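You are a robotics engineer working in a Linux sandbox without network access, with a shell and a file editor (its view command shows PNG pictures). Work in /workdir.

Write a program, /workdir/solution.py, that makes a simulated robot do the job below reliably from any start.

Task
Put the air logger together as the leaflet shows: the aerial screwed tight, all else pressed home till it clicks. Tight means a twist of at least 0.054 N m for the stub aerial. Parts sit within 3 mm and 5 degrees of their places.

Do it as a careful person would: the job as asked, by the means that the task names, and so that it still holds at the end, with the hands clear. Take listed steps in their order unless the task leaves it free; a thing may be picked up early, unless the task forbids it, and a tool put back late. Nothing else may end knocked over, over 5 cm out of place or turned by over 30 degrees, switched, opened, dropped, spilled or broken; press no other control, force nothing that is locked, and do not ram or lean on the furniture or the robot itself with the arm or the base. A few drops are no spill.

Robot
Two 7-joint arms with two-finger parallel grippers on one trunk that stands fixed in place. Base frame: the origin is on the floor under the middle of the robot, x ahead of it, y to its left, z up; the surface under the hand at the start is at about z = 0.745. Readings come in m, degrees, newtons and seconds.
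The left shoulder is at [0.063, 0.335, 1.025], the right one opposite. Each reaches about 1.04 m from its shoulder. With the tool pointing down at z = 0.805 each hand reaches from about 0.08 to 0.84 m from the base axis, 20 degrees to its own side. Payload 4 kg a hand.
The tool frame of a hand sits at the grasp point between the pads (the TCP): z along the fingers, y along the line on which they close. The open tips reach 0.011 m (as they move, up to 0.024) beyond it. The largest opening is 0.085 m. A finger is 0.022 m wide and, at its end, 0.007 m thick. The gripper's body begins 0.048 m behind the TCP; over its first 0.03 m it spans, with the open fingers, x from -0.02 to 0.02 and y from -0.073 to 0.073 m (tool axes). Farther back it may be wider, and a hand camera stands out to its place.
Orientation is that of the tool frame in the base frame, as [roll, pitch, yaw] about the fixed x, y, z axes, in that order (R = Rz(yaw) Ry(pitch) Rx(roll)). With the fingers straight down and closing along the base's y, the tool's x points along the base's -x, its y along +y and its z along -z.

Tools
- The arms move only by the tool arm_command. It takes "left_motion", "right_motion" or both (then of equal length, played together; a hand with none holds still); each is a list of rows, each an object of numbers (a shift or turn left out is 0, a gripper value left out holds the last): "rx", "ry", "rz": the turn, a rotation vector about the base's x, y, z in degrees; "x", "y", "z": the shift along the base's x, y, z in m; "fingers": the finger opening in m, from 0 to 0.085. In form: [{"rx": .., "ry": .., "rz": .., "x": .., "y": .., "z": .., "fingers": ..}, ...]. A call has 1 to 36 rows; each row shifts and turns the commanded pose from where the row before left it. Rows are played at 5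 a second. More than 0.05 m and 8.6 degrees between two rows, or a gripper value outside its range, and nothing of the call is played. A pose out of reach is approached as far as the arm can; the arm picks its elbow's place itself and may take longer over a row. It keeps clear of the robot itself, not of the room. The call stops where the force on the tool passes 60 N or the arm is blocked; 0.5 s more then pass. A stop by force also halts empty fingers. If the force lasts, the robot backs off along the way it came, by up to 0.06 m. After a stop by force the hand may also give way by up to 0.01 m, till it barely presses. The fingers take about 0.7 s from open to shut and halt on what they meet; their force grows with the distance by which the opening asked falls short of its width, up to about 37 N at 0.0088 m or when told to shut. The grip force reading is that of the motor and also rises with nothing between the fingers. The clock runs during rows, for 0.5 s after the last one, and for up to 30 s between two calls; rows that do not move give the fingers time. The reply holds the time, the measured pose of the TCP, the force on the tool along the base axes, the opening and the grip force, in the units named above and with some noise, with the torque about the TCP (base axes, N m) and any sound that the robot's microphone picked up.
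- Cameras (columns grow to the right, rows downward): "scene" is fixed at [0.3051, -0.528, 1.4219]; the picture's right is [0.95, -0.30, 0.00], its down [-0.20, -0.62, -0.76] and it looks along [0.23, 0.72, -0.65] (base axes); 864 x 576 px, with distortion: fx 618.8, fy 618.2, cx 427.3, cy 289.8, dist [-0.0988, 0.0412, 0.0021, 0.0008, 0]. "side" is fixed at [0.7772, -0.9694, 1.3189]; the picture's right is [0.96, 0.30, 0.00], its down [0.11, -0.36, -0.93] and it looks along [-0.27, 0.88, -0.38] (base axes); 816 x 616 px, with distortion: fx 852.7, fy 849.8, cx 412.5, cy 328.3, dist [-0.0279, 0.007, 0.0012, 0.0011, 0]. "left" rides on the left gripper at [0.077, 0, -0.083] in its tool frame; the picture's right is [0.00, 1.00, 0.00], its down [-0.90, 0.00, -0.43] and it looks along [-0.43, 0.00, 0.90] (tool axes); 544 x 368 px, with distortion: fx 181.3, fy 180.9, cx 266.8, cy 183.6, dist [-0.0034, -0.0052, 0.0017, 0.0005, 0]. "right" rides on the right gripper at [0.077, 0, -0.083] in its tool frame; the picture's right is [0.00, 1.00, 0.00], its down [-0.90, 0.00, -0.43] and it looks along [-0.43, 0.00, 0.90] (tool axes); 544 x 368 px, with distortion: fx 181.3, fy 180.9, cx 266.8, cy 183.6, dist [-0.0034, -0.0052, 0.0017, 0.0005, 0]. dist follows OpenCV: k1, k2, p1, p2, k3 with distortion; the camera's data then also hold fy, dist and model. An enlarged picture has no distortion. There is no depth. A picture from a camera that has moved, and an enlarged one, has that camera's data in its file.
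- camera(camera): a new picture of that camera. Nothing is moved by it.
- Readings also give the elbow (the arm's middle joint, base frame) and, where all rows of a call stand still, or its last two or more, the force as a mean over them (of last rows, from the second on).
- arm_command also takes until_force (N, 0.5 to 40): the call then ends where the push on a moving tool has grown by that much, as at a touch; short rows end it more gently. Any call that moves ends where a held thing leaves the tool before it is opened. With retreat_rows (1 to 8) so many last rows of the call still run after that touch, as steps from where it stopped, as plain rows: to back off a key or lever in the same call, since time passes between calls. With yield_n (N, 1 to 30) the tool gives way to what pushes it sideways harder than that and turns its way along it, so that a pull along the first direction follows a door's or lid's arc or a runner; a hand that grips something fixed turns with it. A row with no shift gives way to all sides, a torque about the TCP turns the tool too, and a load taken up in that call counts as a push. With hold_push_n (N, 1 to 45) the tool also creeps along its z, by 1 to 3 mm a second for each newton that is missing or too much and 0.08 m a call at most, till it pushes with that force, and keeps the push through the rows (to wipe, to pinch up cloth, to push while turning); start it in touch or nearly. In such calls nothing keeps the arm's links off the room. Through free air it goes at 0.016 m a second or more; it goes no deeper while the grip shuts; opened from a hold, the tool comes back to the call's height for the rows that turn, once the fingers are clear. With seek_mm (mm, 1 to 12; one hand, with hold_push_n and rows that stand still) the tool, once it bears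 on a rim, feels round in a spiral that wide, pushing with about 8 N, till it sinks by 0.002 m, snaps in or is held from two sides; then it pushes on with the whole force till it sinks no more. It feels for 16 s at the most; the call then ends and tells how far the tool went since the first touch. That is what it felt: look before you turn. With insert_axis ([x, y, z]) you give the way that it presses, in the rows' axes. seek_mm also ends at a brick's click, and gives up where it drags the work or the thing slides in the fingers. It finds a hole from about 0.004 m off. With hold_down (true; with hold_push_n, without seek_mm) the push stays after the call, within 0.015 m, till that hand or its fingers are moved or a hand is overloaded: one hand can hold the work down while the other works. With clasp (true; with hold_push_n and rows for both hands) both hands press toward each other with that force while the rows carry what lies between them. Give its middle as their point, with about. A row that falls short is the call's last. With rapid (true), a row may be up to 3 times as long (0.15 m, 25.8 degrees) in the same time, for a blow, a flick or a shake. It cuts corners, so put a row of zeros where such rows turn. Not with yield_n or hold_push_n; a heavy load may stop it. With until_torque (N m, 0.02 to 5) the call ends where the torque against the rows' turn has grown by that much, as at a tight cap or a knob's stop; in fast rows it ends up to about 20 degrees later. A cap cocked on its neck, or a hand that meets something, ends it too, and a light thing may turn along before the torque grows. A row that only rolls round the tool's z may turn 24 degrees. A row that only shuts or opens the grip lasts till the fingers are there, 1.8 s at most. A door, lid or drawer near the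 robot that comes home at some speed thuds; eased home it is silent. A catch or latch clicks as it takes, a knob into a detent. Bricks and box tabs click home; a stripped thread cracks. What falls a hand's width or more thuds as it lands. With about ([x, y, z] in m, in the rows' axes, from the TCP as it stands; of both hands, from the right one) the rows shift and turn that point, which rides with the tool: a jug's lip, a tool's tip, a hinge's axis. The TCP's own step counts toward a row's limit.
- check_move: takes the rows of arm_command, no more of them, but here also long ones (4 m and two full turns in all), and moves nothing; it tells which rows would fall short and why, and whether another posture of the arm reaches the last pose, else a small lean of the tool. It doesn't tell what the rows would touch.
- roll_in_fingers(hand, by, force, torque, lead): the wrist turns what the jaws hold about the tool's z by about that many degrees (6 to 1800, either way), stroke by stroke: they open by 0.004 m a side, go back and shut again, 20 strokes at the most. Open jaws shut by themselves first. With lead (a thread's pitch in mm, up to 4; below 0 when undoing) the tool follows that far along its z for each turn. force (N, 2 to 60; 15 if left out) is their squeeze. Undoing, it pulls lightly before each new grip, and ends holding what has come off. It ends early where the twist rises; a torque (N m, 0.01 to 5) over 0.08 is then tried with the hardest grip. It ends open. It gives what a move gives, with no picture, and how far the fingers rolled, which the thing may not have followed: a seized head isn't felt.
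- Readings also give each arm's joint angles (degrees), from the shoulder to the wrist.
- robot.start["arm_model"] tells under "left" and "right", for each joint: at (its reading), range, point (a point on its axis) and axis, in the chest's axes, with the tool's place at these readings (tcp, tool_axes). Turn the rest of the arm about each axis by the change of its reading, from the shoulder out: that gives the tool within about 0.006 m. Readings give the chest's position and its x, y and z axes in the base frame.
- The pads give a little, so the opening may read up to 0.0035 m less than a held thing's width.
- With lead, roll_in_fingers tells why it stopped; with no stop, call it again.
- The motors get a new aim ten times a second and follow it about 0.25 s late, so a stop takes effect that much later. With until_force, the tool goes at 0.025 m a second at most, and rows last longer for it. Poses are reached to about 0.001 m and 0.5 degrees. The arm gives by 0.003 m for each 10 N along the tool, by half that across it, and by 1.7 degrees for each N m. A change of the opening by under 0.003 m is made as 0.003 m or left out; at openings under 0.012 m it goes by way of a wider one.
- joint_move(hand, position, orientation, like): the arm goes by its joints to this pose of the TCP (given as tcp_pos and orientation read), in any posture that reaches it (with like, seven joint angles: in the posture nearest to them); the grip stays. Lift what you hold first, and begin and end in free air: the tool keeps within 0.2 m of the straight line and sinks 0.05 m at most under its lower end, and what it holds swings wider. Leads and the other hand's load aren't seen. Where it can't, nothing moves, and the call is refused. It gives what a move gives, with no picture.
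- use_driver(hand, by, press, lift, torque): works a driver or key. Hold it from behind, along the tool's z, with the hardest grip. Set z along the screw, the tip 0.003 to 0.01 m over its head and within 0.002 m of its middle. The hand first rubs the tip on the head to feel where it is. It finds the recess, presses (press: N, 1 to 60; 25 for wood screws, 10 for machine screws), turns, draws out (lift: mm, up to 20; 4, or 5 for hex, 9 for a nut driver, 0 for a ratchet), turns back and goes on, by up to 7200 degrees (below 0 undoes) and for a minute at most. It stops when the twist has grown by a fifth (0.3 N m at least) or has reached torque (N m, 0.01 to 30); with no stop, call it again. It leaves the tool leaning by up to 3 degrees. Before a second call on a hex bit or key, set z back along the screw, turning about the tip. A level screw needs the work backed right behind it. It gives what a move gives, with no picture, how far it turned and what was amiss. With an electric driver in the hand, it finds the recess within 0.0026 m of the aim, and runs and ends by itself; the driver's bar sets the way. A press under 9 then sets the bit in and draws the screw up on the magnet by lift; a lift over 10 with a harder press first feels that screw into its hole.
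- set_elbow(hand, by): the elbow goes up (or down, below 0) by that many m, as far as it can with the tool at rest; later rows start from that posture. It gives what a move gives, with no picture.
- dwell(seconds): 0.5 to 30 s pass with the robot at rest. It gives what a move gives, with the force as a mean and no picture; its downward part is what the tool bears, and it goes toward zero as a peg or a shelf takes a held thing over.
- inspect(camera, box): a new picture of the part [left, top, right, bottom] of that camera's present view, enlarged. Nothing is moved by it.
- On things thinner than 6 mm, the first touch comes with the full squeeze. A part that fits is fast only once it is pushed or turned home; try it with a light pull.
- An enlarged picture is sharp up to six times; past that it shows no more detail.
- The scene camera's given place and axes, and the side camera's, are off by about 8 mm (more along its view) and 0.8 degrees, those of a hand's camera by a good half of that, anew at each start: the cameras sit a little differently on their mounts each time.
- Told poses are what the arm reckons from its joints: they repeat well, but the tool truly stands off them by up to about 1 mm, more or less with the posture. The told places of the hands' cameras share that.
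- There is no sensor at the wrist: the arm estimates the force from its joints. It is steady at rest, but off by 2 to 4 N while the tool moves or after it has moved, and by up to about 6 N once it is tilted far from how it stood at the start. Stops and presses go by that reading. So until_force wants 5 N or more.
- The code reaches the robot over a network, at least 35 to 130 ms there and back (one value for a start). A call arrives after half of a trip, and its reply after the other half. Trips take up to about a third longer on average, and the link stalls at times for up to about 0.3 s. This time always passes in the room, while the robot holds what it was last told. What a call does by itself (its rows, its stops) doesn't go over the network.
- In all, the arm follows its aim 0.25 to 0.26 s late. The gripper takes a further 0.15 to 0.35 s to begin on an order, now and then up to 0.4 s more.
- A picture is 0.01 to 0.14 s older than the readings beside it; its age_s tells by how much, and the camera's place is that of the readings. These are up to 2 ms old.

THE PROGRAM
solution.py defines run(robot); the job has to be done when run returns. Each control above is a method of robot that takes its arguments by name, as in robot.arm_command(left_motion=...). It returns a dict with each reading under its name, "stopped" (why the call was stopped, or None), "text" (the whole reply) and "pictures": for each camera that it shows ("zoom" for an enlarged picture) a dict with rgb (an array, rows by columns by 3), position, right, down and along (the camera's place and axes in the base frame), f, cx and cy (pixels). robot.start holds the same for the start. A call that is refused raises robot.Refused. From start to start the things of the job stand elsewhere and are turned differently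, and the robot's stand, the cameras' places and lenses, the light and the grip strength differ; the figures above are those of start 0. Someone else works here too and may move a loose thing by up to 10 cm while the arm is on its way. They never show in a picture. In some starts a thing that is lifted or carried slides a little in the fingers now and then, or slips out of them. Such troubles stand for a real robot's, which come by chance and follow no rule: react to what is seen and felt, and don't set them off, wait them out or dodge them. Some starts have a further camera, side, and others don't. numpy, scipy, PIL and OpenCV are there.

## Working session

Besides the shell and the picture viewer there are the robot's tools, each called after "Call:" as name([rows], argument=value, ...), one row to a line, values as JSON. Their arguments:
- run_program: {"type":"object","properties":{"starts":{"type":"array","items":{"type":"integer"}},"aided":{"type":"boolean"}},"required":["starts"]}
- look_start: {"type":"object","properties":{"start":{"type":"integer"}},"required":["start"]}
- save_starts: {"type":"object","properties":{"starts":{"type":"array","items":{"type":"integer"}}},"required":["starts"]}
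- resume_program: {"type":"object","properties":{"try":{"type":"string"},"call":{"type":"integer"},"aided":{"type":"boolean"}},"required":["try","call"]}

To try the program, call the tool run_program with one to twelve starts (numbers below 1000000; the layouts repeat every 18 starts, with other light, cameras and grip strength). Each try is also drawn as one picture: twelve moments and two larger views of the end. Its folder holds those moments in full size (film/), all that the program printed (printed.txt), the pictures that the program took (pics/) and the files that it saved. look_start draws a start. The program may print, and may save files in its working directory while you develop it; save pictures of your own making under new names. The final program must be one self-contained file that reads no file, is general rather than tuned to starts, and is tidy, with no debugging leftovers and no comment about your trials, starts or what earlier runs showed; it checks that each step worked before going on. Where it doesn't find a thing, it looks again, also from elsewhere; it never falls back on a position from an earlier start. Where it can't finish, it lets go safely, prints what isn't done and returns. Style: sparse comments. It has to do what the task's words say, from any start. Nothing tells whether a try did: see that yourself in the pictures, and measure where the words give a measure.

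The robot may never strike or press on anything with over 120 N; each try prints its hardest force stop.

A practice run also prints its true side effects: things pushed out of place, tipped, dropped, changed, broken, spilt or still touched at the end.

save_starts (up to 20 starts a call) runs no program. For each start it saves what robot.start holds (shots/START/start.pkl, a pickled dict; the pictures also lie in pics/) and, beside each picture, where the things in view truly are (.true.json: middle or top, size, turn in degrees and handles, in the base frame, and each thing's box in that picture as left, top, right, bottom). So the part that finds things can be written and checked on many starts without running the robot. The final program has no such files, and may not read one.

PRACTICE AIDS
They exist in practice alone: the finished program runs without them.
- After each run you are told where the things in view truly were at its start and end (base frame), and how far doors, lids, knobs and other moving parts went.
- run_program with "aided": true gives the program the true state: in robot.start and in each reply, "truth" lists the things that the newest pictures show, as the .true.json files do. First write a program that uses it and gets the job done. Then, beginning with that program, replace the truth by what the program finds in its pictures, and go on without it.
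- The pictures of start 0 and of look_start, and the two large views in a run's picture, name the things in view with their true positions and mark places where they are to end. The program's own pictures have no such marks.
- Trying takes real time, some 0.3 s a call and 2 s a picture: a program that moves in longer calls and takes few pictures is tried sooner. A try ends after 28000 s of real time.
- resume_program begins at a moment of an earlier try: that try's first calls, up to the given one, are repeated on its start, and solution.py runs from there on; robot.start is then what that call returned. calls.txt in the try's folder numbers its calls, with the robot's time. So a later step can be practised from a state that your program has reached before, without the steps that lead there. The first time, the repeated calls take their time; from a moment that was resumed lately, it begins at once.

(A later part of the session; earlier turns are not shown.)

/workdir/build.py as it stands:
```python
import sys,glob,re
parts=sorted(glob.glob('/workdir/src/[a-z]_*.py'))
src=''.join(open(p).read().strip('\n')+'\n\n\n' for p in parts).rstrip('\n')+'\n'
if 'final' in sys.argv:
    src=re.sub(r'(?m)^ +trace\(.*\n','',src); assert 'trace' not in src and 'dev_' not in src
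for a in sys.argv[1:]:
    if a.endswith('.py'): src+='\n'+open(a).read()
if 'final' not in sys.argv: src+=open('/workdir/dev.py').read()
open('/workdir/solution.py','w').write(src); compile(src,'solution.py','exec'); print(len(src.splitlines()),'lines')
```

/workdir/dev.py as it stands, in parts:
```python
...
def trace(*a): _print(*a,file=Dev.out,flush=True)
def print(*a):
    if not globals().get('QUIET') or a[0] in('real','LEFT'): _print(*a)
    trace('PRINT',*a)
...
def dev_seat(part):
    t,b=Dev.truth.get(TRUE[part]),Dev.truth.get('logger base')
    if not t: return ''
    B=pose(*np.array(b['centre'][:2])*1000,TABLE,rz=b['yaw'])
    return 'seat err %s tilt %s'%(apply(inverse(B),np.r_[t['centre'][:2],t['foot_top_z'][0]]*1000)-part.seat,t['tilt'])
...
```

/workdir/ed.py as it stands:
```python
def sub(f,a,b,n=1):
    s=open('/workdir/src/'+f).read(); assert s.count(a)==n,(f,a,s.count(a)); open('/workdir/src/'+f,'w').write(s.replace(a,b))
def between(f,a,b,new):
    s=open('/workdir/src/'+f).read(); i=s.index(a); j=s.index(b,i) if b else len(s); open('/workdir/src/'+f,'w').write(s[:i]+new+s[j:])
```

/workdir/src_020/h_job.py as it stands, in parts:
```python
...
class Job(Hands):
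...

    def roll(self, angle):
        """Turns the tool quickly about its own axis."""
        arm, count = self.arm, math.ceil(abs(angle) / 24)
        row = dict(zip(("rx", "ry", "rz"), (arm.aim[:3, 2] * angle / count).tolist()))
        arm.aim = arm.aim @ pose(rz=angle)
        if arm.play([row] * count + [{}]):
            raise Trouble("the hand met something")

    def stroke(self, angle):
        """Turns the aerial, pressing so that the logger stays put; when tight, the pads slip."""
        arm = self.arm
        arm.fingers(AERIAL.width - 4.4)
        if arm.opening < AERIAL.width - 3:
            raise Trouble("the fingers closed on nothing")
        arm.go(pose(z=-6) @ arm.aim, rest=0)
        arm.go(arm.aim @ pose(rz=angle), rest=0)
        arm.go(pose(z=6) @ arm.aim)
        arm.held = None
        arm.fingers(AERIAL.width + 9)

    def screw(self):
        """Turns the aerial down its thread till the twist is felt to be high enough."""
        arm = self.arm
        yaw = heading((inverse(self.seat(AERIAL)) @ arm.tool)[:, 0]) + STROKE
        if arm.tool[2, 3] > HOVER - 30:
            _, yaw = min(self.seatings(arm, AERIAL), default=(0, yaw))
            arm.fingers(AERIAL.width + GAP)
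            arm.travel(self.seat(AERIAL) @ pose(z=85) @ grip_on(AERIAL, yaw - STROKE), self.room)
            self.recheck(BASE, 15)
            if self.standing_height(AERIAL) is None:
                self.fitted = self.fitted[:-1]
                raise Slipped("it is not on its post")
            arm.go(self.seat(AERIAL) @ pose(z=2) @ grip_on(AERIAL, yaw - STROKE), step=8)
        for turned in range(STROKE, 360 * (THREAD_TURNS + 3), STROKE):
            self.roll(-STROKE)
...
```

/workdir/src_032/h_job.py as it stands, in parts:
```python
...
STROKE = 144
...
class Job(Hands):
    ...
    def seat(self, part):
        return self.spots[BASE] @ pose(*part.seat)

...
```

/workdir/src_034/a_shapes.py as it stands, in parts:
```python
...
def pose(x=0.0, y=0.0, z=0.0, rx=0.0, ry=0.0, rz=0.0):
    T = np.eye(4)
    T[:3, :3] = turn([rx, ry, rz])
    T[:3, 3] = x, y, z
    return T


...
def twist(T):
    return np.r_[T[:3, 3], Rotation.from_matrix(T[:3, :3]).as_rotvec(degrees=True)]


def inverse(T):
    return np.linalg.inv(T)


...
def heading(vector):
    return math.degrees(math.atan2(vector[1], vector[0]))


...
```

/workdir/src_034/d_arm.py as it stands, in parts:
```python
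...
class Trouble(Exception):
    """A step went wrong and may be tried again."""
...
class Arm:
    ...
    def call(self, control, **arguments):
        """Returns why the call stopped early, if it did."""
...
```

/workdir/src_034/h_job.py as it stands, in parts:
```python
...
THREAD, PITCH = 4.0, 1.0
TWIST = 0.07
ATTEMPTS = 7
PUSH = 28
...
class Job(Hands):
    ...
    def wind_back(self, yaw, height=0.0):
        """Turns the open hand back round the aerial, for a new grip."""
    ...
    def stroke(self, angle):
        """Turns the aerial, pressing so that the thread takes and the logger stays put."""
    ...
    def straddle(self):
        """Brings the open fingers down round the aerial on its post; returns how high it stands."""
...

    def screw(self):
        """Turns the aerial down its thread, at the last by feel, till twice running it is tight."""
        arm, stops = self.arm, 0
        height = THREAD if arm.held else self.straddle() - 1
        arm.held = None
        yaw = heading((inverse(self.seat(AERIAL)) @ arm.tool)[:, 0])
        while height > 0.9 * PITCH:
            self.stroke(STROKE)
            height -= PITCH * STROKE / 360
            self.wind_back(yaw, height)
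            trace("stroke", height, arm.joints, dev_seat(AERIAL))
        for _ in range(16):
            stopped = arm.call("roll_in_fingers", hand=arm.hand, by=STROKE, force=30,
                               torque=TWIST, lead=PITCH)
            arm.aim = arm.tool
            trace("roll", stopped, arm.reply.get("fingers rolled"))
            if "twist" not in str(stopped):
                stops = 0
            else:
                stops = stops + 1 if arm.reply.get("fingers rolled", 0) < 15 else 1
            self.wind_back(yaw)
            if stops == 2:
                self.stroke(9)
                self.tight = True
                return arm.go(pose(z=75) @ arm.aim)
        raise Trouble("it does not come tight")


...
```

```bash
cd /workdir && cat > exp/rlib.py <<'EOF'
import numpy as np, math
from scipy.spatial.transform import Rotation
class X:
    def __init__(s,robot,H='left'):
        s.robot=robot; s.H=H; s.r=robot.start; s.y0=s.r[H+'_orientation'][2]
    def show(s,tag,r):
        H=s.H; s.r=r
        t={x['name']:x for x in s.robot.camera(camera='scene')['truth']}
        b,a=t['logger base'],t['stub aerial']; s.t=t
        print(tag,'b',b['yaw'],'rel',round((a['yaw']-b['yaw'])%360,1),'y',r[H+'_orientation'][2],'o',round(r[H+'_opening']*1000,1),'Fz',r[H+'_force'][2],'Tz',r[H+'_torque'][2],(r['stopped'] or '')[:40],r.get('fingers rolled') or '',r.get('strokes') or '',r.get('heard') or '')
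        return r
    def cmd(s,rows,**k):
        s.r=s.robot.arm_command(**{s.H+'_motion':rows},**k); return s.r
    def back(s):
        d=(s.y0-s.r[s.H+'_orientation'][2])%360
        if d>300: d-=360
        n=max(1,math.ceil(abs(d)/24)); return s.cmd([{'rz':d/n}]*n+[{}])
    def roll(s,by,torque,force=30,lead=1.0):
        s.show('roll %s %s'%(by,torque),s.robot.roll_in_fingers(hand=s.H,by=by,force=force,torque=torque,lead=lead)); return s.back()
EOF
cat exp/rlib.py > solution.py; cat >> solution.py <<'EOF'
def run(robot):
    x=X(robot); x.show('start',robot.start); print(x.t['stub aerial'])
    x.roll(144,0.07); x.roll(100,0.07)
    for k in range(6): x.roll(8,0.07)
    for t in (0.07,0.07,0.08,0.1,0.12,0.15): x.roll(30,t)
EOF
```

```text
(no output)
```

Call:
resume_program(try="034_start1013", call=293, aided=true)

```text
start 1013: the program ran to its end; ended at 618 s after 43 calls; force stops 0; side effects: none; picture: runs/036_start1013/film.png
truly, at the start (base frame, m): logger base middle [0.443, 0.163, 0.768], turned 93.0 degrees; battery pack middle [0.635, 0.242, 0.753], turned -50.0 degrees; dust sensor middle [0.544, 0.396, 0.753], turned 87.0 degrees; display module middle [0.434, 0.338, 0.757], turned -35.0 degrees; gas sensor middle [0.343, 0.314, 0.754], turned 14.0 degrees; logger cover middle [0.391, -0.131, 0.759], turned -73.0 degrees; inlet cap middle [0.625, 0.101, 0.753], turned -166.0 degrees; menu knob middle [0.358, 0.039, 0.753], turned 157.0 degrees; stub aerial middle [0.627, -0.062, 0.79], turned 77.0 degrees; aerial holder middle [0.627, -0.062, 0.752], turned -103.0 degrees
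truly, at the end (base frame, m): logger base middle [0.48, 0.159, 0.768], turned 64.0 degrees; display module middle [0.49, 0.179, 0.764], turned -116.0 degrees; gas sensor middle [0.504, 0.207, 0.762], turned -100.0 degrees; logger cover middle [0.48, 0.159, 0.765], turned 64.0 degrees; inlet cap middle [0.473, 0.143, 0.782], turned -82.0 degrees; menu knob middle [0.512, 0.224, 0.788], turned 81.0 degrees; stub aerial middle [0.446, 0.089, 0.819], turned 156.0 degrees; aerial holder middle [0.627, -0.062, 0.752], turned -103.0 degrees; air logger leaflet middle [0.792, 0.12, 0.878], turned -91.0 degrees; new fan middle [0.495, -0.5, 0.807], turned -90.0 degrees; file server middle [0.495, -0.5, 0.797], turned -90.0 degrees; clogged fan middle [0.385, -0.67, 0.755], turned -90.0 degrees
start b 93.0 rel 21.0 y 92.3 o 21.2 Fz -1.9 Tz -0.03    
{'name': 'stub aerial', 'centre': [0.445, 0.087, 0.82], 'size': [0.014, 0.014, 0.078], 'yaw': 114.0, 'tilt': 0, 'foot_top_z': [0.781, 0.859]}
roll 144 0.07 b 92.0 rel 238.0 y -51.7 o 18.8 Fz -0.7 Tz 0.07  144.0 2 
roll 100 0.07 b 91.0 rel 139.0 y -7.7 o 18.8 Fz -2.3 Tz -0.1  100.0 2 
roll 8 0.07 b 91.0 rel 131.0 y 84.4 o 18.8 Fz -1.0 Tz 0.0  8.0 1 
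roll 8 0.07 b 92.0 rel 122.0 y 84.3 o 18.4 Fz -1.4 Tz -0.05  8.0 1 
roll 8 0.07 b 91.0 rel 115.0 y 84.4 o 18.8 Fz -3.6 Tz 0.01  8.0 1 
roll 8 0.07 b 91.0 rel 107.0 y 84.2 o 18.8 Fz -2.8 Tz -0.02  8.0 1 
roll 8 0.07 b 92.0 rel 100.0 y 86.7 o 18.8 Fz -1.3 Tz -0.04 the twist at the wrist rose to the torqu  2 
roll 8 0.07 b 92.0 rel 96.0 y 89.5 o 18.8 Fz -1.0 Tz -0.01 the twist at the wrist rose to the torqu  2 
roll 30 0.07 b 92.0 rel 96.0 y 91.6 o 18.8 Fz -0.7 Tz -0.15 the twist at the wrist rose to the torqu 1.0 2 
roll 30 0.07 b 92.0 rel 95.0 y 90.3 o 18.8 Fz -1.5 Tz 0.01 the twist at the wrist rose to the torqu 1.0 2 
roll 30 0.08 b 92.0 rel 95.0 y 89.0 o 18.8 Fz -3.6 Tz -0.07 the twist at the wrist rose to the torqu 2.0 2 
roll 30 0.1 b 92.0 rel 93.0 y 84.9 o 18.8 Fz -1.0 Tz -0.02 the twist at the wrist rose to the torqu 2.0 2 
roll 30 0.12 b 92.0 rel 92.0 y 84.8 o 18.4 Fz -0.8 Tz 0.1 the twist at the wrist rose to the torqu 2.0 2 
roll 30 0.15 b 64.0 rel 92.0 y 62.7 o 18.8 Fz -1.3 Tz -0.05  30.0 1
```

```bash
cd /workdir && cat exp/rlib.py > solution.py; cat >> solution.py <<'EOF'
def run(robot):
    x=X(robot); x.show('start',robot.start)
    x.roll(144,0.07); x.roll(90,0.07)
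    for k in range(3): x.roll(24,0.08)
    for w,dz in ((0.008,0.003),(0.008,0.006),(0.006,0.006),(0.0,0.006),(0.0,0.009)):
        x.cmd([{'fingers':w}]); x.cmd([{'z':-dz}]); x.show('press %s %s'%(w,dz),x.cmd([{'rz':-4}]*5+[{}]*2)); x.cmd([{'z':dz},{}]); x.cmd([{'fingers':0.0214}]); x.back()
    x.roll(60,0.2)
EOF
```

```text
(no output)
```

Call:
resume_program(try="034_start1013", call=293, aided=true)

```text
start 1013: the program ran to its end; ended at 578 s after 54 calls; force stops 0; side effects: none; picture: runs/037_start1013/film.png
truly, at the start (base frame, m): logger base middle [0.443, 0.163, 0.768], turned 93.0 degrees; battery pack middle [0.635, 0.242, 0.753], turned -50.0 degrees; dust sensor middle [0.544, 0.396, 0.753], turned 87.0 degrees; display module middle [0.434, 0.338, 0.757], turned -35.0 degrees; gas sensor middle [0.343, 0.314, 0.754], turned 14.0 degrees; logger cover middle [0.391, -0.131, 0.759], turned -73.0 degrees; inlet cap middle [0.625, 0.101, 0.753], turned -166.0 degrees; menu knob middle [0.358, 0.039, 0.753], turned 157.0 degrees; stub aerial middle [0.627, -0.062, 0.79], turned 77.0 degrees; aerial holder middle [0.627, -0.062, 0.752], turned -103.0 degrees
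truly, at the end (base frame, m): logger base middle [0.514, 0.128, 0.768], turned 29.0 degrees; display module middle [0.533, 0.139, 0.764], turned -151.0 degrees; gas sensor middle [0.56, 0.154, 0.762], turned -135.0 degrees; logger cover middle [0.514, 0.128, 0.765], turned 29.0 degrees; inlet cap middle [0.498, 0.119, 0.782], turned -117.0 degrees; menu knob middle [0.577, 0.163, 0.788], turned 47.0 degrees; stub aerial middle [0.446, 0.09, 0.819], turned 121.0 degrees; aerial holder middle [0.627, -0.062, 0.752], turned -103.0 degrees; air logger leaflet middle [0.792, 0.12, 0.878], turned -91.0 degrees; fan shroud middle [0.495, -0.5, 0.822], turned -90.0 degrees; new fan middle [0.495, -0.5, 0.807], turned -90.0 degrees; file server middle [0.495, -0.5, 0.797], turned -90.0 degrees; clogged fan middle [0.385, -0.67, 0.755], turned -90.0 degrees
start b 93.0 rel 21.0 y 92.3 o 21.2 Fz -1.9 Tz -0.03    
roll 144 0.07 b 90.0 rel 240.0 y -51.7 o 18.8 Fz -0.9 Tz -0.02  144.0 2 
roll 90 0.07 b 90.0 rel 150.0 y 2.3 o 18.8 Fz -1.4 Tz -0.06  90.0 2 
roll 24 0.08 b 90.0 rel 126.0 y 68.3 o 18.8 Fz -2.3 Tz -0.04  24.0 1 
roll 24 0.08 b 90.0 rel 100.0 y 67.3 o 18.8 Fz -0.4 Tz 0.03 the twist at the wrist rose to the torqu 9.0 2 
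roll 24 0.08 b 90.0 rel 96.0 y 90.1 o 18.8 Fz -2.0 Tz -0.02 the twist at the wrist rose to the torqu 1.0 2 
press 0.008 0.003 b 90.0 rel 92.0 y 72.7 o 12.0 Fz 4.4 Tz 0.05    
press 0.008 0.006 b 90.0 rel 92.0 y 72.7 o 12.0 Fz 8.2 Tz 0.17    
press 0.006 0.006 b 90.0 rel 92.0 y 72.7 o 12.0 Fz 9.8 Tz 0.17    
press 0.0 0.006 b 89.0 rel 92.0 y 72.5 o 12.0 Fz 10.5 Tz 0.16    
press 0.0 0.009 b 89.0 rel 91.0 y 73.0 o 12.0 Fz 14.7 Tz 0.12    
roll 60 0.2 b 29.0 rel 92.0 y 32.2 o 18.8 Fz -2.0 Tz -0.03  60.0 1
```

```bash
cd /workdir && cat exp/rlib.py > solution.py; cat >> solution.py <<'EOF'
def run(robot):
    x=X(robot); x.show('start',robot.start)
    x.roll(144,0.07); x.roll(90,0.07)
    for k in range(3): x.roll(24,0.07)
    for w,dz,a in ((0.008,0.006,12),(0.008,0.006,16),(0.008,0.006,20),(0.008,0.006,40),(0.0,0.006,60),(0.0,0.012,60),(0.0,0.012,120)):
        x.cmd([{'fingers':w}]); x.cmd([{'z':-dz}]); x.show('press %s %s %s'%(w,dz,a),x.cmd([{'rz':-4}]*(a//4)+[{}]*2)); x.cmd([{'z':dz},{}]); x.cmd([{'fingers':0.0214}]); x.back()
    for t in (0.03,0.054,0.07,0.09,0.11): 
        x.show('undo %s'%t,robot.roll_in_fingers(hand='left',by=-12,force=30,torque=t)); x.cmd([{'rz':(x.y0-x.r['left_orientation'][2])/2}]*2)
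EOF
```

```text
(no output)
```

Call:
resume_program(try="034_start1013", call=293, aided=true)

```text
start 1013: the program ran to its end; ended at 663 s after 80 calls; force stops 0; side effects: none; picture: runs/038_start1013/film.png
truly, at the start (base frame, m): logger base middle [0.443, 0.163, 0.768], turned 93.0 degrees; battery pack middle [0.635, 0.242, 0.753], turned -50.0 degrees; dust sensor middle [0.544, 0.396, 0.753], turned 87.0 degrees; display module middle [0.434, 0.338, 0.757], turned -35.0 degrees; gas sensor middle [0.343, 0.314, 0.754], turned 14.0 degrees; logger cover middle [0.391, -0.131, 0.759], turned -73.0 degrees; inlet cap middle [0.625, 0.101, 0.753], turned -166.0 degrees; menu knob middle [0.358, 0.039, 0.753], turned 157.0 degrees; stub aerial middle [0.627, -0.062, 0.79], turned 77.0 degrees; aerial holder middle [0.627, -0.062, 0.752], turned -103.0 degrees
truly, at the end (base frame, m): logger base middle [0.448, 0.166, 0.768], turned 88.0 degrees; display module middle [0.449, 0.188, 0.764], turned -92.0 degrees; gas sensor middle [0.45, 0.219, 0.762], turned -77.0 degrees; logger cover middle [0.448, 0.166, 0.765], turned 88.0 degrees; inlet cap middle [0.447, 0.148, 0.782], turned -59.0 degrees; menu knob middle [0.451, 0.238, 0.788], turned 105.0 degrees; stub aerial middle [0.445, 0.088, 0.819], turned -151.0 degrees; aerial holder middle [0.627, -0.062, 0.752], turned -103.0 degrees; air logger leaflet middle [0.792, 0.12, 0.878], turned -91.0 degrees; fan shroud middle [0.495, -0.5, 0.822], turned -90.0 degrees; new fan middle [0.495, -0.5, 0.807], turned -90.0 degrees; file server middle [0.495, -0.5, 0.797], turned -90.0 degrees; clogged fan middle [0.385, -0.67, 0.755], turned -90.0 degrees
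start b 93.0 rel 21.0 y 92.3 o 21.2 Fz -1.9 Tz -0.03    
roll 144 0.07 b 90.0 rel 240.0 y -51.7 o 18.8 Fz -0.9 Tz -0.02  144.0 2 
roll 90 0.07 b 90.0 rel 149.0 y 2.1 o 18.8 Fz -2.9 Tz -0.04  90.0 2 
roll 24 0.07 b 90.0 rel 125.0 y 68.5 o 18.8 Fz -1.5 Tz -0.08  24.0 1 
roll 24 0.07 b 90.0 rel 101.0 y 69.0 o 18.8 Fz -0.4 Tz -0.02 the twist at the wrist rose to the torqu 9.0 2 
roll 24 0.07 b 90.0 rel 97.0 y 88.9 o 18.8 Fz -0.6 Tz -0.01 the twist at the wrist rose to the torqu 1.0 2 
press 0.008 0.006 12 b 90.0 rel 96.0 y 80.8 o 12.0 Fz 8.6 Tz 0.05    
press 0.008 0.006 16 b 90.0 rel 92.0 y 76.3 o 12.0 Fz 9.5 Tz 0.13    
press 0.008 0.006 20 b 90.0 rel 92.0 y 72.4 o 12.0 Fz 9.6 Tz 0.12    
press 0.008 0.006 40 b 90.0 rel 91.0 y 52.7 o 12.4 Fz 7.9 Tz 0.0    
press 0.0 0.006 60 b 89.0 rel 91.0 y 33.1 o 12.4 Fz 8.3 Tz 0.22    
press 0.0 0.012 60 b 88.0 rel 92.0 y 33.0 o 12.4 Fz 18.5 Tz 0.2    
press 0.0 0.012 120 b 87.0 rel 92.0 y -27.0 o 12.4 Fz 18.6 Tz 0.2    
undo 0.03 b 88.0 rel 93.0 y 92.6 o 18.8 Fz -3.9 Tz 0.05 the twist at the wrist rose to the torqu  2 
undo 0.054 b 88.0 rel 94.0 y 92.7 o 18.8 Fz -2.7 Tz 0.05 the twist at the wrist rose to the torqu  2 
undo 0.07 b 88.0 rel 97.0 y 93.6 o 18.8 Fz -0.4 Tz 0.01 the twist at the wrist rose to the torqu -1.0 2 
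undo 0.09 b 88.0 rel 110.0 y 104.5 o 18.8 Fz -0.5 Tz -0.04  -12.0 2 
undo 0.11 b 88.0 rel 121.0 y 104.4 o 18.8 Fz -2.7 Tz -0.09  -12.0 1
```

```bash
cd /workdir && cat > /tmp/e3.py <<'EOF'
import sys; sys.path.insert(0,'/workdir')
from ed import *
between('h_job.py','    def screw(self):','def run(robot):','''    def roll(self, angle):
        """Turns the aerial by feel; returns how far it went before the twist rose, if it did."""
        arm = self.arm
        stopped = arm.call("roll_in_fingers", hand=arm.hand, by=angle, force=30,
                           torque=TWIST, lead=PITCH)
        arm.aim = arm.tool
        trace("roll", stopped, arm.reply.get("fingers rolled"))
        return arm.reply.get("fingers rolled", 0) if "twist" in str(stopped) else None

    def screw(self):
        """Runs the aerial down its thread, nips it up, and tries whether it bears the twist."""
        arm, nipped = self.arm, False
        height = THREAD if arm.held else self.straddle() - 1
        arm.held = None
        yaw = heading((inverse(self.seat(AERIAL)) @ arm.tool)[:, 0])
        while height > 0.6 * PITCH:
            self.stroke(STROKE)
            height -= PITCH * STROKE / 360
            self.wind_back(yaw, height)
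            trace("stroke", height, arm.joints, dev_seat(AERIAL))
        for angle in [NIP] * 12 + [3 * NIP] * 24:
            turned = self.roll(NIP if nipped else angle)
            if nipped and turned is not None and turned < NIP / 4:
                self.tight = True
                return arm.go(pose(z=75) @ arm.aim)
            self.wind_back(yaw)
            nipped = turned is not None
            if nipped:
                self.stroke(NIP)
                self.wind_back(yaw)
        raise Trouble("it does not come tight")


''')
sub('h_job.py','''TWIST = 0.07
''','''TWIST, NIP = 0.07, 24
''')
EOF
python /tmp/e3.py && python build.py && grep -n "def stroke" -A12 src/h_job.py
```

```text
2106 lines
240:    def stroke(self, angle):
241-        """Turns the aerial, pressing so that the thread takes and the logger stays put."""
242-        arm = self.arm
243-        arm.fingers(AERIAL.width - 4.4)
244-        if arm.opening < AERIAL.width - 3:
245-            raise Trouble("the fingers closed on nothing")
246-        arm.go(pose(z=-6) @ arm.aim, rest=0)
247-        arm.go(arm.aim @ pose(rz=angle), rest=0)
248-        arm.go(pose(z=6) @ arm.aim)
249-        arm.fingers(AERIAL.width + 9)
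250-
251-    def straddle(self):
252-        """Brings the open fingers down round the aerial on its post; returns how high it stands."""
```

Call:
run_program(starts=[1013,1007,1016,1018,1020,1022], aided=true)

```text
start 1013: the program ran to its end; ended at 639 s after 390 calls; force stops 0; side effects: none; picture: runs/039_start1013/film.png
truly, at the start (base frame, m): logger base middle [0.443, 0.163, 0.768], turned 93.0 degrees; battery pack middle [0.635, 0.242, 0.753], turned -50.0 degrees; dust sensor middle [0.544, 0.396, 0.753], turned 87.0 degrees; display module middle [0.434, 0.338, 0.757], turned -35.0 degrees; gas sensor middle [0.343, 0.314, 0.754], turned 14.0 degrees; logger cover middle [0.391, -0.131, 0.759], turned -73.0 degrees; inlet cap middle [0.625, 0.101, 0.753], turned -166.0 degrees; menu knob middle [0.358, 0.039, 0.753], turned 157.0 degrees; stub aerial middle [0.627, -0.062, 0.79], turned 77.0 degrees; aerial holder middle [0.627, -0.062, 0.752], turned -103.0 degrees
truly, at the end (base frame, m): logger base middle [0.449, 0.163, 0.768], turned 88.0 degrees; battery pack middle [0.447, 0.108, 0.761], turned 88.0 degrees; dust sensor middle [0.448, 0.145, 0.761], turned 178.0 degrees; display module middle [0.45, 0.185, 0.764], turned -92.0 degrees; gas sensor middle [0.451, 0.216, 0.762], turned -78.0 degrees; logger cover middle [0.449, 0.163, 0.765], turned 88.0 degrees; inlet cap middle [0.448, 0.145, 0.782], turned -58.0 degrees; menu knob middle [0.452, 0.235, 0.788], turned 105.0 degrees; stub aerial middle [0.446, 0.085, 0.819], turned 178.0 degrees; aerial holder middle [0.627, -0.062, 0.752], turned -103.0 degrees; new fan middle [0.495, -0.5, 0.807], turned -90.0 degrees; air logger leaflet middle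 [0.792, 0.12, 0.878], turned -91.0 degrees; file server middle [0.495, -0.5, 0.797], turned -90.0 degrees; clogged fan middle [0.385, -0.67, 0.755], turned -90.0 degrees
display: the display is not where it was
The logger is assembled.
real 891 cpu 45 pictures 110

start 1007: the program ran to its end; ended at 637 s after 375 calls; force stops 0; side effects: none; picture: runs/039_start1007/film.png
truly, at the start (base frame, m): logger base middle [0.386, 0.121, 0.768], turned -180.0 degrees; battery pack middle [0.25, 0.105, 0.753], turned 157.0 degrees; dust sensor middle [0.305, 0.245, 0.753], turned -39.0 degrees; display module middle [0.48, 0.343, 0.757], turned -178.0 degrees; gas sensor middle [0.366, 0.014, 0.754], turned 177.0 degrees; logger cover middle [0.527, 0.147, 0.759], turned -88.0 degrees; inlet cap middle [0.444, 0.199, 0.753], turned -140.0 degrees; menu knob middle [0.286, -0.073, 0.753], turned -63.0 degrees; stub aerial middle [0.488, -0.083, 0.79], turned 83.0 degrees; aerial holder middle [0.488, -0.083, 0.752], turned -97.0 degrees; air logger leaflet middle [0.692, 0.137, 0.878], turned -89.0 degrees
truly, at the end (base frame, m): logger base middle [0.384, 0.123, 0.768], turned 179.0 degrees; battery pack middle [0.439, 0.122, 0.761], turned -1.0 degrees; dust sensor middle [0.402, 0.123, 0.761], turned 89.0 degrees; display module middle [0.362, 0.124, 0.764], turned 179.0 degrees; gas sensor middle [0.331, 0.124, 0.762], turned -138.0 degrees; logger cover middle [0.384, 0.123, 0.765], turned 179.0 degrees; inlet cap middle [0.402, 0.123, 0.782], turned 99.0 degrees; menu knob middle [0.312, 0.124, 0.788], turned -15.0 degrees; stub aerial middle [0.462, 0.122, 0.819], turned -169.0 degrees; air logger leaflet middle [0.692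, 0.137, 0.878], turned -89.0 degrees; steel thumb nut middle [0.445, -0.458, 0.849], turned -90.0 degrees; aerial holder middle [0.488, -0.083, 0.752], turned -97.0 degrees; fan guard middle [0.445, -0.5, 0.839], turned -90.0 degrees; dust filter middle [0.445, -0.5, 0.831], turned -90.0 degrees; steel thumb nut middle [0.445, -0.542, 0.849], turned -90.0 degrees; fan shroud middle [0.445, -0.5, 0.822], turned -90.0 degrees
battery: the battery is not where it was
The logger is assembled.
real 836 cpu 48 pictures 107

start 1016: the program ran to its end; ended at 609 s after 348 calls; force stops 0; side effects: none; picture: runs/039_start1016/film.png
truly, at the start (base frame, m): logger base middle [0.492, 0.198, 0.768], turned 162.0 degrees; battery pack middle [0.448, 0.377, 0.753], turned -142.0 degrees; dust sensor middle [0.478, 0.107, 0.753], turned -99.0 degrees; display module middle [0.669, 0.205, 0.757], turned 127.0 degrees; gas sensor middle [0.505, 0.288, 0.754], turned 131.0 degrees; logger cover middle [0.4, 0.0, 0.759], turned -96.0 degrees; inlet cap middle [0.54, 0.364, 0.753], turned -79.0 degrees; menu knob middle [0.673, 0.128, 0.753], turned -171.0 degrees; stub aerial middle [0.579, 0.012, 0.79], turned 101.0 degrees; aerial holder middle [0.579, 0.012, 0.752], turned -79.0 degrees; steel thumb nut middle [0.545, -0.408, 0.849], turned -90.0 degrees; air logger leaflet middle [0.837, 0.044, 0.878], turned -80.0 degrees; fan guard middle [0.545, -0.45, 0.839], turned -90.0 degrees; dust filter middle [0.545, -0.45, 0.831], turned -90.0 degrees
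truly, at the end (base frame, m): logger base middle [0.492, 0.197, 0.768], turned 164.0 degrees; battery pack middle [0.545, 0.181, 0.761], turned -16.0 degrees; dust sensor middle [0.509, 0.192, 0.761], turned 74.0 degrees; display module middle [0.471, 0.203, 0.764], turned 164.0 degrees; gas sensor middle [0.441, 0.212, 0.762], turned 117.0 degrees; logger cover middle [0.492, 0.197, 0.765], turned 164.0 degrees; inlet cap middle [0.509, 0.192, 0.782], turned 85.0 degrees; menu knob middle [0.423, 0.217, 0.788], turned -123.0 degrees; stub aerial middle [0.567, 0.175, 0.819], turned -144.0 degrees; aerial holder middle [0.579, 0.012, 0.752], turned -79.0 degrees; air logger leaflet middle [0.837, 0.044, 0.878], turned -80.0 degrees; file server middle [0.545, -0.45, 0.797], turned -90.0 degrees; clogged fan middle [0.435, -0.62, 0.755], turned -90.0 degrees
The logger is assembled.
real 778 cpu 41 pictures 97

start 1018: the program ran to its end; ended at 649 s after 354 calls; force stops 0; side effects: none; picture: runs/039_start1018/film.png
truly, at the start (base frame, m): logger base middle [0.532, 0.219, 0.768], turned 88.0 degrees; battery pack middle [0.419, 0.297, 0.753], turned -80.0 degrees; dust sensor middle [0.571, 0.377, 0.753], turned 41.0 degrees; display module middle [0.637, 0.299, 0.757], turned -121.0 degrees; gas sensor middle [0.359, 0.269, 0.754], turned 52.0 degrees; logger cover middle [0.353, 0.068, 0.759], turned -96.0 degrees; inlet cap middle [0.465, 0.107, 0.753], turned 64.0 degrees; menu knob middle [0.503, 0.031, 0.753], turned 160.0 degrees; stub aerial middle [0.593, -0.001, 0.79], turned 106.0 degrees; aerial holder middle [0.593, -0.001, 0.752], turned -74.0 degrees
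truly, at the end (base frame, m): logger base middle [0.525, 0.219, 0.768], turned 92.0 degrees; battery pack middle [0.526, 0.164, 0.761], turned 92.0 degrees; dust sensor middle [0.525, 0.201, 0.761], turned 92.0 degrees; display module middle [0.524, 0.241, 0.764], turned 92.0 degrees; gas sensor middle [0.524, 0.272, 0.762], turned -25.0 degrees; logger cover middle [0.525, 0.219, 0.765], turned 92.0 degrees; inlet cap middle [0.525, 0.201, 0.782], turned 170.0 degrees; menu knob middle [0.523, 0.291, 0.788], turned 109.0 degrees; stub aerial middle [0.527, 0.141, 0.819], turned -68.0 degrees; aerial holder middle [0.593, -0.001, 0.752], turned -74.0 degrees; air logger leaflet middle [0.783, 0.007, 0.878], turned -87.0 degrees; steel thumb nut middle [0.495, -0.458, 0.849], turned -90.0 degrees; fan guard middle [0.495, -0.5, 0.839], turned -90.0 degrees; dust filter middle [0.495, -0.5, 0.831], turned -90.0 degrees; fan shroud middle [0.495, -0.5, 0.822], turned -90.0 degrees; new fan middle [0.495, -0.5, 0.807], turned -90.0 degrees
cover: it slipped out of the fingers
The logger is assembled.
real 945 cpu 93 pictures 99

start 1020: the program ran to its end; ended at 574 s after 341 calls; force stops 0; side effects: none; picture: runs/039_start1020/film.png
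truly, at the start (base frame, m): logger base middle [0.585, 0.335, 0.768], turned 120.0 degrees; battery pack middle [0.54, 0.057, 0.753], turned -33.0 degrees; dust sensor middle [0.407, 0.247, 0.753], turned -72.0 degrees; display module middle [0.524, 0.136, 0.757], turned 5.0 degrees; gas sensor middle [0.535, -0.042, 0.754], turned 101.0 degrees; logger cover middle [0.396, 0.067, 0.759], turned 40.0 degrees; inlet cap middle [0.308, 0.186, 0.753], turned 66.0 degrees; menu knob middle [0.383, -0.045, 0.753], turned -18.0 degrees; stub aerial middle [0.438, -0.102, 0.79], turned 96.0 degrees; aerial holder middle [0.438, -0.102, 0.752], turned -84.0 degrees; air logger leaflet middle [0.796, 0.084, 0.878], turned -94.0 degrees; steel thumb nut middle [0.495, -0.458, 0.849], turned -90.0 degrees
truly, at the end (base frame, m): logger base middle [0.592, 0.338, 0.768], turned 114.0 degrees; battery pack middle [0.614, 0.288, 0.761], turned 114.0 degrees; dust sensor middle [0.599, 0.321, 0.761], turned 24.0 degrees; display module middle [0.583, 0.358, 0.764], turned -66.0 degrees; gas sensor middle [0.57, 0.386, 0.762], turned 67.0 degrees; logger cover middle [0.592, 0.338, 0.765], turned 114.0 degrees; inlet cap middle [0.599, 0.321, 0.782], turned -146.0 degrees; menu knob middle [0.562, 0.403, 0.788], turned -5.0 degrees; stub aerial middle [0.623, 0.267, 0.819], turned -65.0 degrees; air logger leaflet middle [0.796, 0.084, 0.878], turned -94.0 degrees; steel thumb nut middle [0.495, -0.458, 0.849], turned -90.0 degrees; fan guard middle [0.495, -0.5, 0.839], turned -90.0 degrees; dust filter middle [0.495, -0.5, 0.831], turned -90.0 degrees; fan shroud middle [0.495, -0.5, 0.822], turned -90.0 degrees; new fan middle [0.495, -0.5, 0.807], turned -90.0 degrees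; file server middle [0.495, -0.5, 0.797], turned -90.0 degrees
The logger is assembled.
real 801 cpu 45 pictures 96

start 1022: the program ran to its end; ended at 611 s after 351 calls; force stops 0; side effects: none; picture: runs/039_start1022/film.png
truly, at the start (base frame, m): logger base middle [0.534, 0.19, 0.768], turned -44.0 degrees; battery pack middle [0.309, 0.356, 0.753], turned -67.0 degrees; dust sensor middle [0.56, 0.339, 0.753], turned -10.0 degrees; display module middle [0.386, -0.083, 0.757], turned -150.0 degrees; gas sensor middle [0.513, 0.304, 0.754], turned -74.0 degrees; logger cover middle [0.325, 0.063, 0.759], turned 108.0 degrees; inlet cap middle [0.377, -0.151, 0.753], turned 3.0 degrees; menu knob middle [0.457, 0.002, 0.753], turned 150.0 degrees; stub aerial middle [0.51, -0.053, 0.79], turned 93.0 degrees; aerial holder middle [0.51, -0.053, 0.752], turned -87.0 degrees; air logger leaflet middle [0.747, 0.189, 0.878], turned -89.0 degrees
truly, at the end (base frame, m): logger base middle [0.532, 0.192, 0.768], turned -45.0 degrees; battery pack middle [0.492, 0.231, 0.761], turned -45.0 degrees; dust sensor middle [0.519, 0.205, 0.761], turned -45.0 degrees; display module middle [0.547, 0.176, 0.764], turned -45.0 degrees; gas sensor middle [0.569, 0.155, 0.762], turned 76.0 degrees; logger cover middle [0.532, 0.192, 0.765], turned -45.0 degrees; inlet cap middle [0.519, 0.205, 0.782], turned 18.0 degrees; menu knob middle [0.583, 0.141, 0.788], turned -59.0 degrees; stub aerial middle [0.476, 0.247, 0.819], turned 128.0 degrees; air logger leaflet middle [0.747, 0.189, 0.878], turned -89.0 degrees; steel thumb nut middle [0.495, -0.458, 0.849], turned -90.0 degrees; fan guard middle [0.495, -0.5, 0.839], turned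 -90.0 degrees; dust filter middle [0.495, -0.5, 0.831], turned -90.0 degrees; steel thumb nut middle [0.495, -0.542, 0.849], turned -90.0 degrees; fan shroud middle [0.495, -0.5, 0.822], turned -90.0 degrees; new fan middle [0.495, -0.5, 0.807], turned -90.0 degrees
The logger is assembled.
real 853 cpu 48 pictures 98
```

```bash
cd /workdir && for d in runs/039_*; do echo $d $(grep -E "^roll" $d/trace.txt | sed 's/the twist at the wrist rose to the torque asked for/STOP/; s/roll //; s/None //' | tr '\n' ' '); grep "^DONE" $d/trace.txt | cut -c1-170; grep -c -i crack $d/trace.txt; done; grep -E "screw|stroke|wind_back|roll" runs/039_start1013/trace.txt | tail -42 | cut -c1-200
```

```text
runs/039_start1007 24.0 24.0 24.0 24.0 24.0 STOP 10.0 STOP 1.0
DONE battery ['snap'] 0.97 height [-0.01 -0.08 -0.27] seat err [0.  0.  0.4] tilt 0
DONE dust sensor ['snap'] 0.98 height [ 0.01 -0.24  0.26] seat err [0.  0.  0.4] tilt 0
DONE display ['snap'] 0.96 height [-0.    0.39  0.12] seat err [0.  0.  0.4] tilt 0
DONE gas sensor ['snap'] 0.75 height [ 0.    0.3  -0.13] seat err [0.  0.  0.4] tilt 0
DONE cover ['snap'] 0.97 height [-0.02  0.13  0.67] seat err [0. 0. 0.] tilt 0
DONE inlet cap ['snap'] 0.82 height [-0.01  0.    0.61] seat err [0.  0.  0.6] tilt 0
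DONE menu knob ['snap'] 0.97 height [ 0.    0.18 -0.12] seat err [ 0.01 -0.26  0.  ] tilt 0
DONE aerial [] 0.85 height [0.09 0.02 0.58] seat err [-0.01 -0.36  0.  ] tilt 0
0
runs/039_start1013 24.0 24.0 24.0 24.0 24.0 STOP 9.0 STOP 1.0
DONE battery ['snap'] 1.0 height [-0.01 -0.1   0.23] seat err [-0.08 -0.12  0.4 ] tilt 0
DONE dust sensor ['snap'] 0.94 height [-0.02 -0.28  0.57] seat err [-0.03 -0.06  0.4 ] tilt 0
DONE display ['snap'] 0.97 height [-0.01 -0.    0.17] seat err [ 0.02 -0.15  0.4 ] tilt 0
DONE gas sensor ['snap'] 0.78 height [0.01 0.19 0.35] seat err [0.08 0.22 0.4 ] tilt 0
DONE cover ['snap'] 0.94 height [0.01 0.05 0.48] seat err [0. 0. 0.] tilt 0
DONE inlet cap ['snap'] 0.91 height [-0.01 -0.17  0.81] seat err [-0.03 -0.06  0.6 ] tilt 0
DONE menu knob ['snap'] 0.97 height [-0.    0.23  0.  ] seat err [ 0.06 -0.77  0.  ] tilt 0
DONE aerial [] 0.86 height [ 0.01 -0.19  0.44] seat err [-0.06  0.28  0.  ] tilt 0
0
runs/039_start1016 24.0 24.0 24.0 24.0 24.0 STOP 9.0 STOP 1.0
DONE battery ['snap'] 1.0 height [-0.   -0.02  0.26] seat err [-0.02  1.05  0.4 ] tilt 0
DONE dust sensor ['snap'] 0.98 height [-0.02 -0.18  0.1 ] seat err [ 0.29 -0.5   0.4 ] tilt 0
DONE display ['snap'] 1.0 height [-0.01  0.21  0.  ] seat err [ 0.14 -0.17  0.4 ] tilt 0
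DONE gas sensor ['snap'] 0.69 height [-0.    0.18 -0.05] seat err [-0.5   0.23  0.4 ] tilt 0
DONE cover ['snap'] 0.96 height [0.02 0.05 0.46] seat err [0. 0. 0.] tilt 0
DONE inlet cap ['snap'] 0.76 height [-0.01 -0.11  0.32] seat err [-0.97  0.14  0.6 ] tilt 0
DONE menu knob ['snap'] 1.0 height [-0.    0.2  -0.26] seat err [0.42 0.4  0.  ] tilt 0
DONE aerial [] 0.88 height [-0.19 -0.2   0.17] seat err [-0.16  0.47  0.  ] tilt 0
0
runs/039_start1018 24.0 24.0 24.0 24.0 24.0 STOP 9.0 STOP 0.0
DONE battery ['snap'] 1.0 height [-0.03 -0.2   0.85] seat err [-0.   -0.92  0.4 ] tilt 0
DONE dust sensor ['snap'] 0.82 height [-0.01 -0.09 -0.23] seat err [ 0.01 -0.63  0.4 ] tilt 0
DONE display ['snap'] 0.96 height [0.01 0.15 0.64] seat err [ 0.02 -0.23  0.4 ] tilt 0
DONE gas sensor ['snap'] 0.83 height [ 0.   -0.04  1.04] seat err [-0.96 -0.18  0.4 ] tilt 0
DONE cover ['snap'] 0.97 height [-0.01  0.01  0.66] seat err [-0.  0.  0.] tilt 0
DONE inlet cap ['snap'] 0.94 height [-0.01 -0.28  0.8 ] seat err [-0.02  0.37  0.6 ] tilt 0
DONE menu knob ['snap'] 0.88 height [ 0.    0.08 -0.18] seat err [ 0.06 -0.49  0.  ] tilt 0
DONE aerial [] 0.86 height [-0.02 -0.23  1.24] seat err [-0.02  0.72  0.  ] tilt 0
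0
runs/039_start1020 24.0 24.0 24.0 24.0 24.0 STOP 9.0 STOP 1.0
DONE battery ['snap'] 0.99 height [-0.02 -0.33  0.94] seat err [-0.07  0.62  0.4 ] tilt 0
DONE dust sensor ['snap'] 0.96 height [-0.03 -0.4   0.68] seat err [-0.36  0.21  0.4 ] tilt 0
DONE display ['snap'] 0.99 height [0.   0.32 0.33] seat err [-0.05  0.03  0.4 ] tilt 0
DONE gas sensor ['snap'] 0.83 height [0.01 0.19 0.62] seat err [-0.16 -0.48  0.4 ] tilt 0
DONE cover ['snap'] 0.98 height [0.01 0.04 0.54] seat err [-0.  0.  0.] tilt 0
DONE inlet cap ['snap'] 0.8 height [-0.02 -0.08  0.52] seat err [-0.36 -0.11  0.6 ] tilt 0
DONE menu knob ['snap'] 0.82 height [ 0.    0.33 -0.16] seat err [-0.32  1.43  0.  ] tilt 0
DONE aerial [] 0.91 height [ 0.   -0.18  0.33] seat err [0.53 0.56 0.  ] tilt 0
0
runs/039_start1022 24.0 24.0 24.0 24.0 24.0 STOP 9.0 STOP 0.0
DONE battery ['snap'] 0.95 height [ 0.01 -0.36  0.07] seat err [0.55 0.24 0.4 ] tilt 0
DONE dust sensor ['snap'] 0.98 height [ 0.02 -0.14  0.05] seat err [ 0.31 -0.4   0.4 ] tilt 0
DONE display ['snap'] 0.91 height [ 0.    0.16 -0.23] seat err [ 0.62 -0.39  0.4 ] tilt 0
DONE gas sensor ['snap'] 0.79 height [0.01 0.25 0.72] seat err [ 0.04 -0.22  0.4 ] tilt 0
DONE cover ['snap'] 0.98 height [ 0.01 -0.04  0.47] seat err [0. 0. 0.] tilt 0
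DONE inlet cap ['snap'] 0.7 height [-0.01 -0.25  0.35] seat err [ 0.31 -0.4   0.6 ] tilt 0
DONE menu knob ['snap'] 0.94 height [0.01 0.17 0.09] seat err [ 0.11 -1.26  0.  ] tilt 0
DONE aerial [] 0.82 height [ 0.08 -0.02  0.58] seat err [-0.49 -0.71  0.  ] tilt 0
0
  [348] 539s stroke/ask l [444.9  85.8 818.6] [180.0, -0.1, -52.1] o=12.0 F=[-2.4, -1.4, -1.3] Tq=[0.18, -0.52, 0.06]    
  [350] 543s wind_back/ask l [445.3  85.8 819.3] [180.0, -0.1, 92.1] o=21.2 F=[-1.2, 0.2, -2.1] Tq=[-0.11, -0.33, -0.04]    
  [351] 544s wind_back/ask l [445.4  85.7 819.5] [180.0, -0.1, 92.0] o=21.2 F=[-1.3, 0.1, -2.2] Tq=[-0.1, -0.35, -0.05]    
stroke 0.8000000000000006 [ 76.4  72.9  93.  104.  -72.6  88.7 -64.1] seat err [-0.06 -0.28  1.  ] tilt 0
  [353] 546s stroke/ask l [445.2  85.5 818.4] [179.9, -0.1, 92.0] o=12.0 F=[-4.7, -0.1, 7.9] Tq=[0.15, -0.48, -0.06]    
  [354] 551s stroke/ask l [445.8  83.8 817.7] [-179.9, -0.1, -52.1] o=12.0 F=[-1.2, 0.8, 7.5] Tq=[-0.12, -0.26, -0.07]    
  [355] 552s stroke/ask l [445.1  84.9 818.4] [180.0, 0.0, -52.1] o=12.0 F=[1.0, 0.5, -1.9] Tq=[-0.09, -0.07, -0.02]    
  [357] 557s wind_back/ask l [445.1  84.9 819.4] [180.0, -0.2, 91.8] o=21.2 F=[-3.0, -1.2, -1.1] Tq=[0.2, -0.56, -0.04]    
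  [358] 558s wind_back/ask l [445.1  85.  819.4] [179.9, -0.2, 91.7] o=21.2 F=[-2.9, -1.1, -1.1] Tq=[0.2, -0.53, -0.04]    
stroke 0.4000000000000006 [ 76.6  74.3  94.5 104.1 -73.5  90.3 -63.5] seat err [-0.06 -0.28  0.  ] tilt 0
  [359] 564s roll/ask l [444.8  85.1 818.2] [-179.8, 0.0, 67.9] o=18.8 F=[-1.2, -1.2, -0.8] Tq=[0.24, -0.18, -0.01] {'by': 24, 'force': 30, 'torque': 0.07, 'lead': 1.0}   {'fingers rolled': 24.0, 'str
roll None 24.0
  [360] 565s wind_back/ask l [445.3  85.2 818.3] [-179.9, -0.1, 92.3] o=18.8 F=[-1.4, -1.2, -0.8] Tq=[0.11, -0.41, 0.01]    
  [361] 566s wind_back/ask l [445.5  85.2 818.7] [-179.9, -0.1, 92.2] o=18.8 F=[-1.4, -1.1, -0.9] Tq=[0.1, -0.41, 0.0]    
  [362] 571s roll/ask l [444.8  85.2 818.7] [179.6, 0.0, 68.3] o=18.8 F=[-2.2, -0.1, -1.8] Tq=[-0.04, -0.43, -0.06] {'by': 24, 'force': 30, 'torque': 0.07, 'lead': 1.0}   {'fingers rolled': 24.0, 'str
roll None 24.0
  [363] 572s wind_back/ask l [445.4  85.7 818.1] [179.9, 0.1, 92.7] o=18.8 F=[-3.0, 0.0, -1.4] Tq=[-0.09, -0.58, 0.01]    
  [364] 573s wind_back/ask l [445.4  85.6 818.3] [179.9, 0.2, 92.6] o=18.8 F=[-3.1, 0.0, -1.5] Tq=[-0.09, -0.59, 0.01]    
  [365] 579s roll/ask l [445.3  85.5 818.3] [-179.7, -0.2, 68.6] o=18.8 F=[-1.3, -2.8, -1.5] Tq=[0.36, -0.37, 0.07] {'by': 24, 'force': 30, 'torque': 0.07, 'lead': 1.0}   {'fingers rolled': 24.0, 'str
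roll None 24.0
  [366] 580s wind_back/ask l [445.9  85.3 818.1] [180.0, 0.0, 92.1] o=18.8 F=[-1.5, 0.1, -2.8] Tq=[0.05, -0.28, -0.03]    
  [367] 581s wind_back/ask l [444.9  84.8 818.3] [180.0, 0.1, 92.0] o=18.8 F=[-1.7, -1.0, -2.7] Tq=[0.19, -0.32, 0.0]    
  [368] 586s roll/ask l [444.9  84.8 818.4] [-179.9, 0.1, 68.2] o=18.8 F=[-0.3, -1.0, -1.9] Tq=[0.13, -0.15, 0.11] {'by': 24, 'force': 30, 'torque': 0.07, 'lead': 1.0}   {'fingers rolled': 24.0, 'stro
roll None 24.0
  [369] 588s wind_back/ask l [444.8  84.6 817.8] [-180.0, 0.1, 92.6] o=18.8 F=[0.0, -2.4, -2.6] Tq=[0.33, -0.07, -0.04]    
  [370] 589s wind_back/ask l [445.6  85.9 817.9] [-180.0, 0.1, 92.5] o=18.8 F=[0.5, -1.8, -2.0] Tq=[0.25, 0.04, 0.02]    
  [371] 594s roll/ask l [445.5  85.8 817.8] [179.7, 0.1, 68.7] o=18.8 F=[-2.5, -1.6, -3.0] Tq=[0.13, -0.44, 0.08] {'by': 24, 'force': 30, 'torque': 0.07, 'lead': 1.0}   {'fingers rolled': 24.0, 'strok
roll None 24.0
  [372] 595s wind_back/ask l [445.   85.  817.4] [179.7, 0.0, 91.9] o=18.8 F=[-1.8, 0.4, -2.0] Tq=[-0.14, -0.26, -0.07]    
  [373] 596s wind_back/ask l [445.2  85.3 818.9] [-179.8, 0.1, 92.4] o=18.8 F=[-1.6, -0.1, -0.1] Tq=[-0.02, -0.29, -0.04]    
  [374] 609s roll/ask l [445.3  85.1 818.8] [-179.7, 0.1, 76.8] o=18.8 F=[-3.7, -3.2, -0.9] Tq=[0.48, -0.63, 0.03] {'by': 24, 'force': 30, 'torque': 0.07, 'lead': 1.0}  STOP the twist at the wrist ros
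roll the twist at the wrist rose to the torque asked for 9.0
  [375] 610s wind_back/ask l [444.8  85.1 819. ] [-179.7, -0.1, 92.3] o=18.8 F=[-0.6, -1.7, -3.9] Tq=[0.26, -0.1, 0.03]    
  [376] 611s wind_back/ask l [444.8  84.9 818. ] [-179.7, 0.0, 92.2] o=18.8 F=[-1.0, -0.7, -3.0] Tq=[0.04, -0.18, 0.02]    
  [378] 613s stroke/ask l [445.2  85.2 818. ] [179.9, -0.1, 92.3] o=12.4 F=[-5.1, -0.2, 11.5] Tq=[0.21, -0.16, -0.01]    
  [379] 614s stroke/ask l [445.3  84.8 817. ] [-180.0, 0.1, 68.7] o=12.4 F=[-3.2, 1.1, 6.7] Tq=[-0.11, -0.25, 0.15]    
  [380] 616s stroke/ask l [444.9  85.1 817.9] [179.9, 0.2, 68.5] o=12.4 F=[-0.6, 0.2, -3.3] Tq=[-0.2, -0.22, 0.05]    
  [382] 619s wind_back/ask l [445.2  85.2 818.2] [179.8, -0.1, 92.5] o=21.2 F=[-2.8, -2.1, -2.1] Tq=[0.24, -0.47, 0.01]    
  [383] 620s wind_back/ask l [445.2  85.1 818.3] [179.8, 0.0, 92.4] o=21.2 F=[-2.9, -2.1, -2.1] Tq=[0.23, -0.48, 0.01]    
  [384] 632s roll/ask l [444.7  84.7 818.3] [179.6, -0.1, 91.6] o=18.8 F=[-1.1, -1.1, -1.0] Tq=[0.26, -0.26, -0.06] {'by': 24, 'force': 30, 'torque': 0.07, 'lead': 1.0}  STOP the twist at the wrist ro
roll the twist at the wrist rose to the torque asked for 1.0
  [385] 634s screw/ask l [445.1  84.8 893.4] [179.5, -0.1, 91.6] o=18.8 F=[-2.8, -1.7, -3.1] Tq=[0.28, -0.55, -0.04]    
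```

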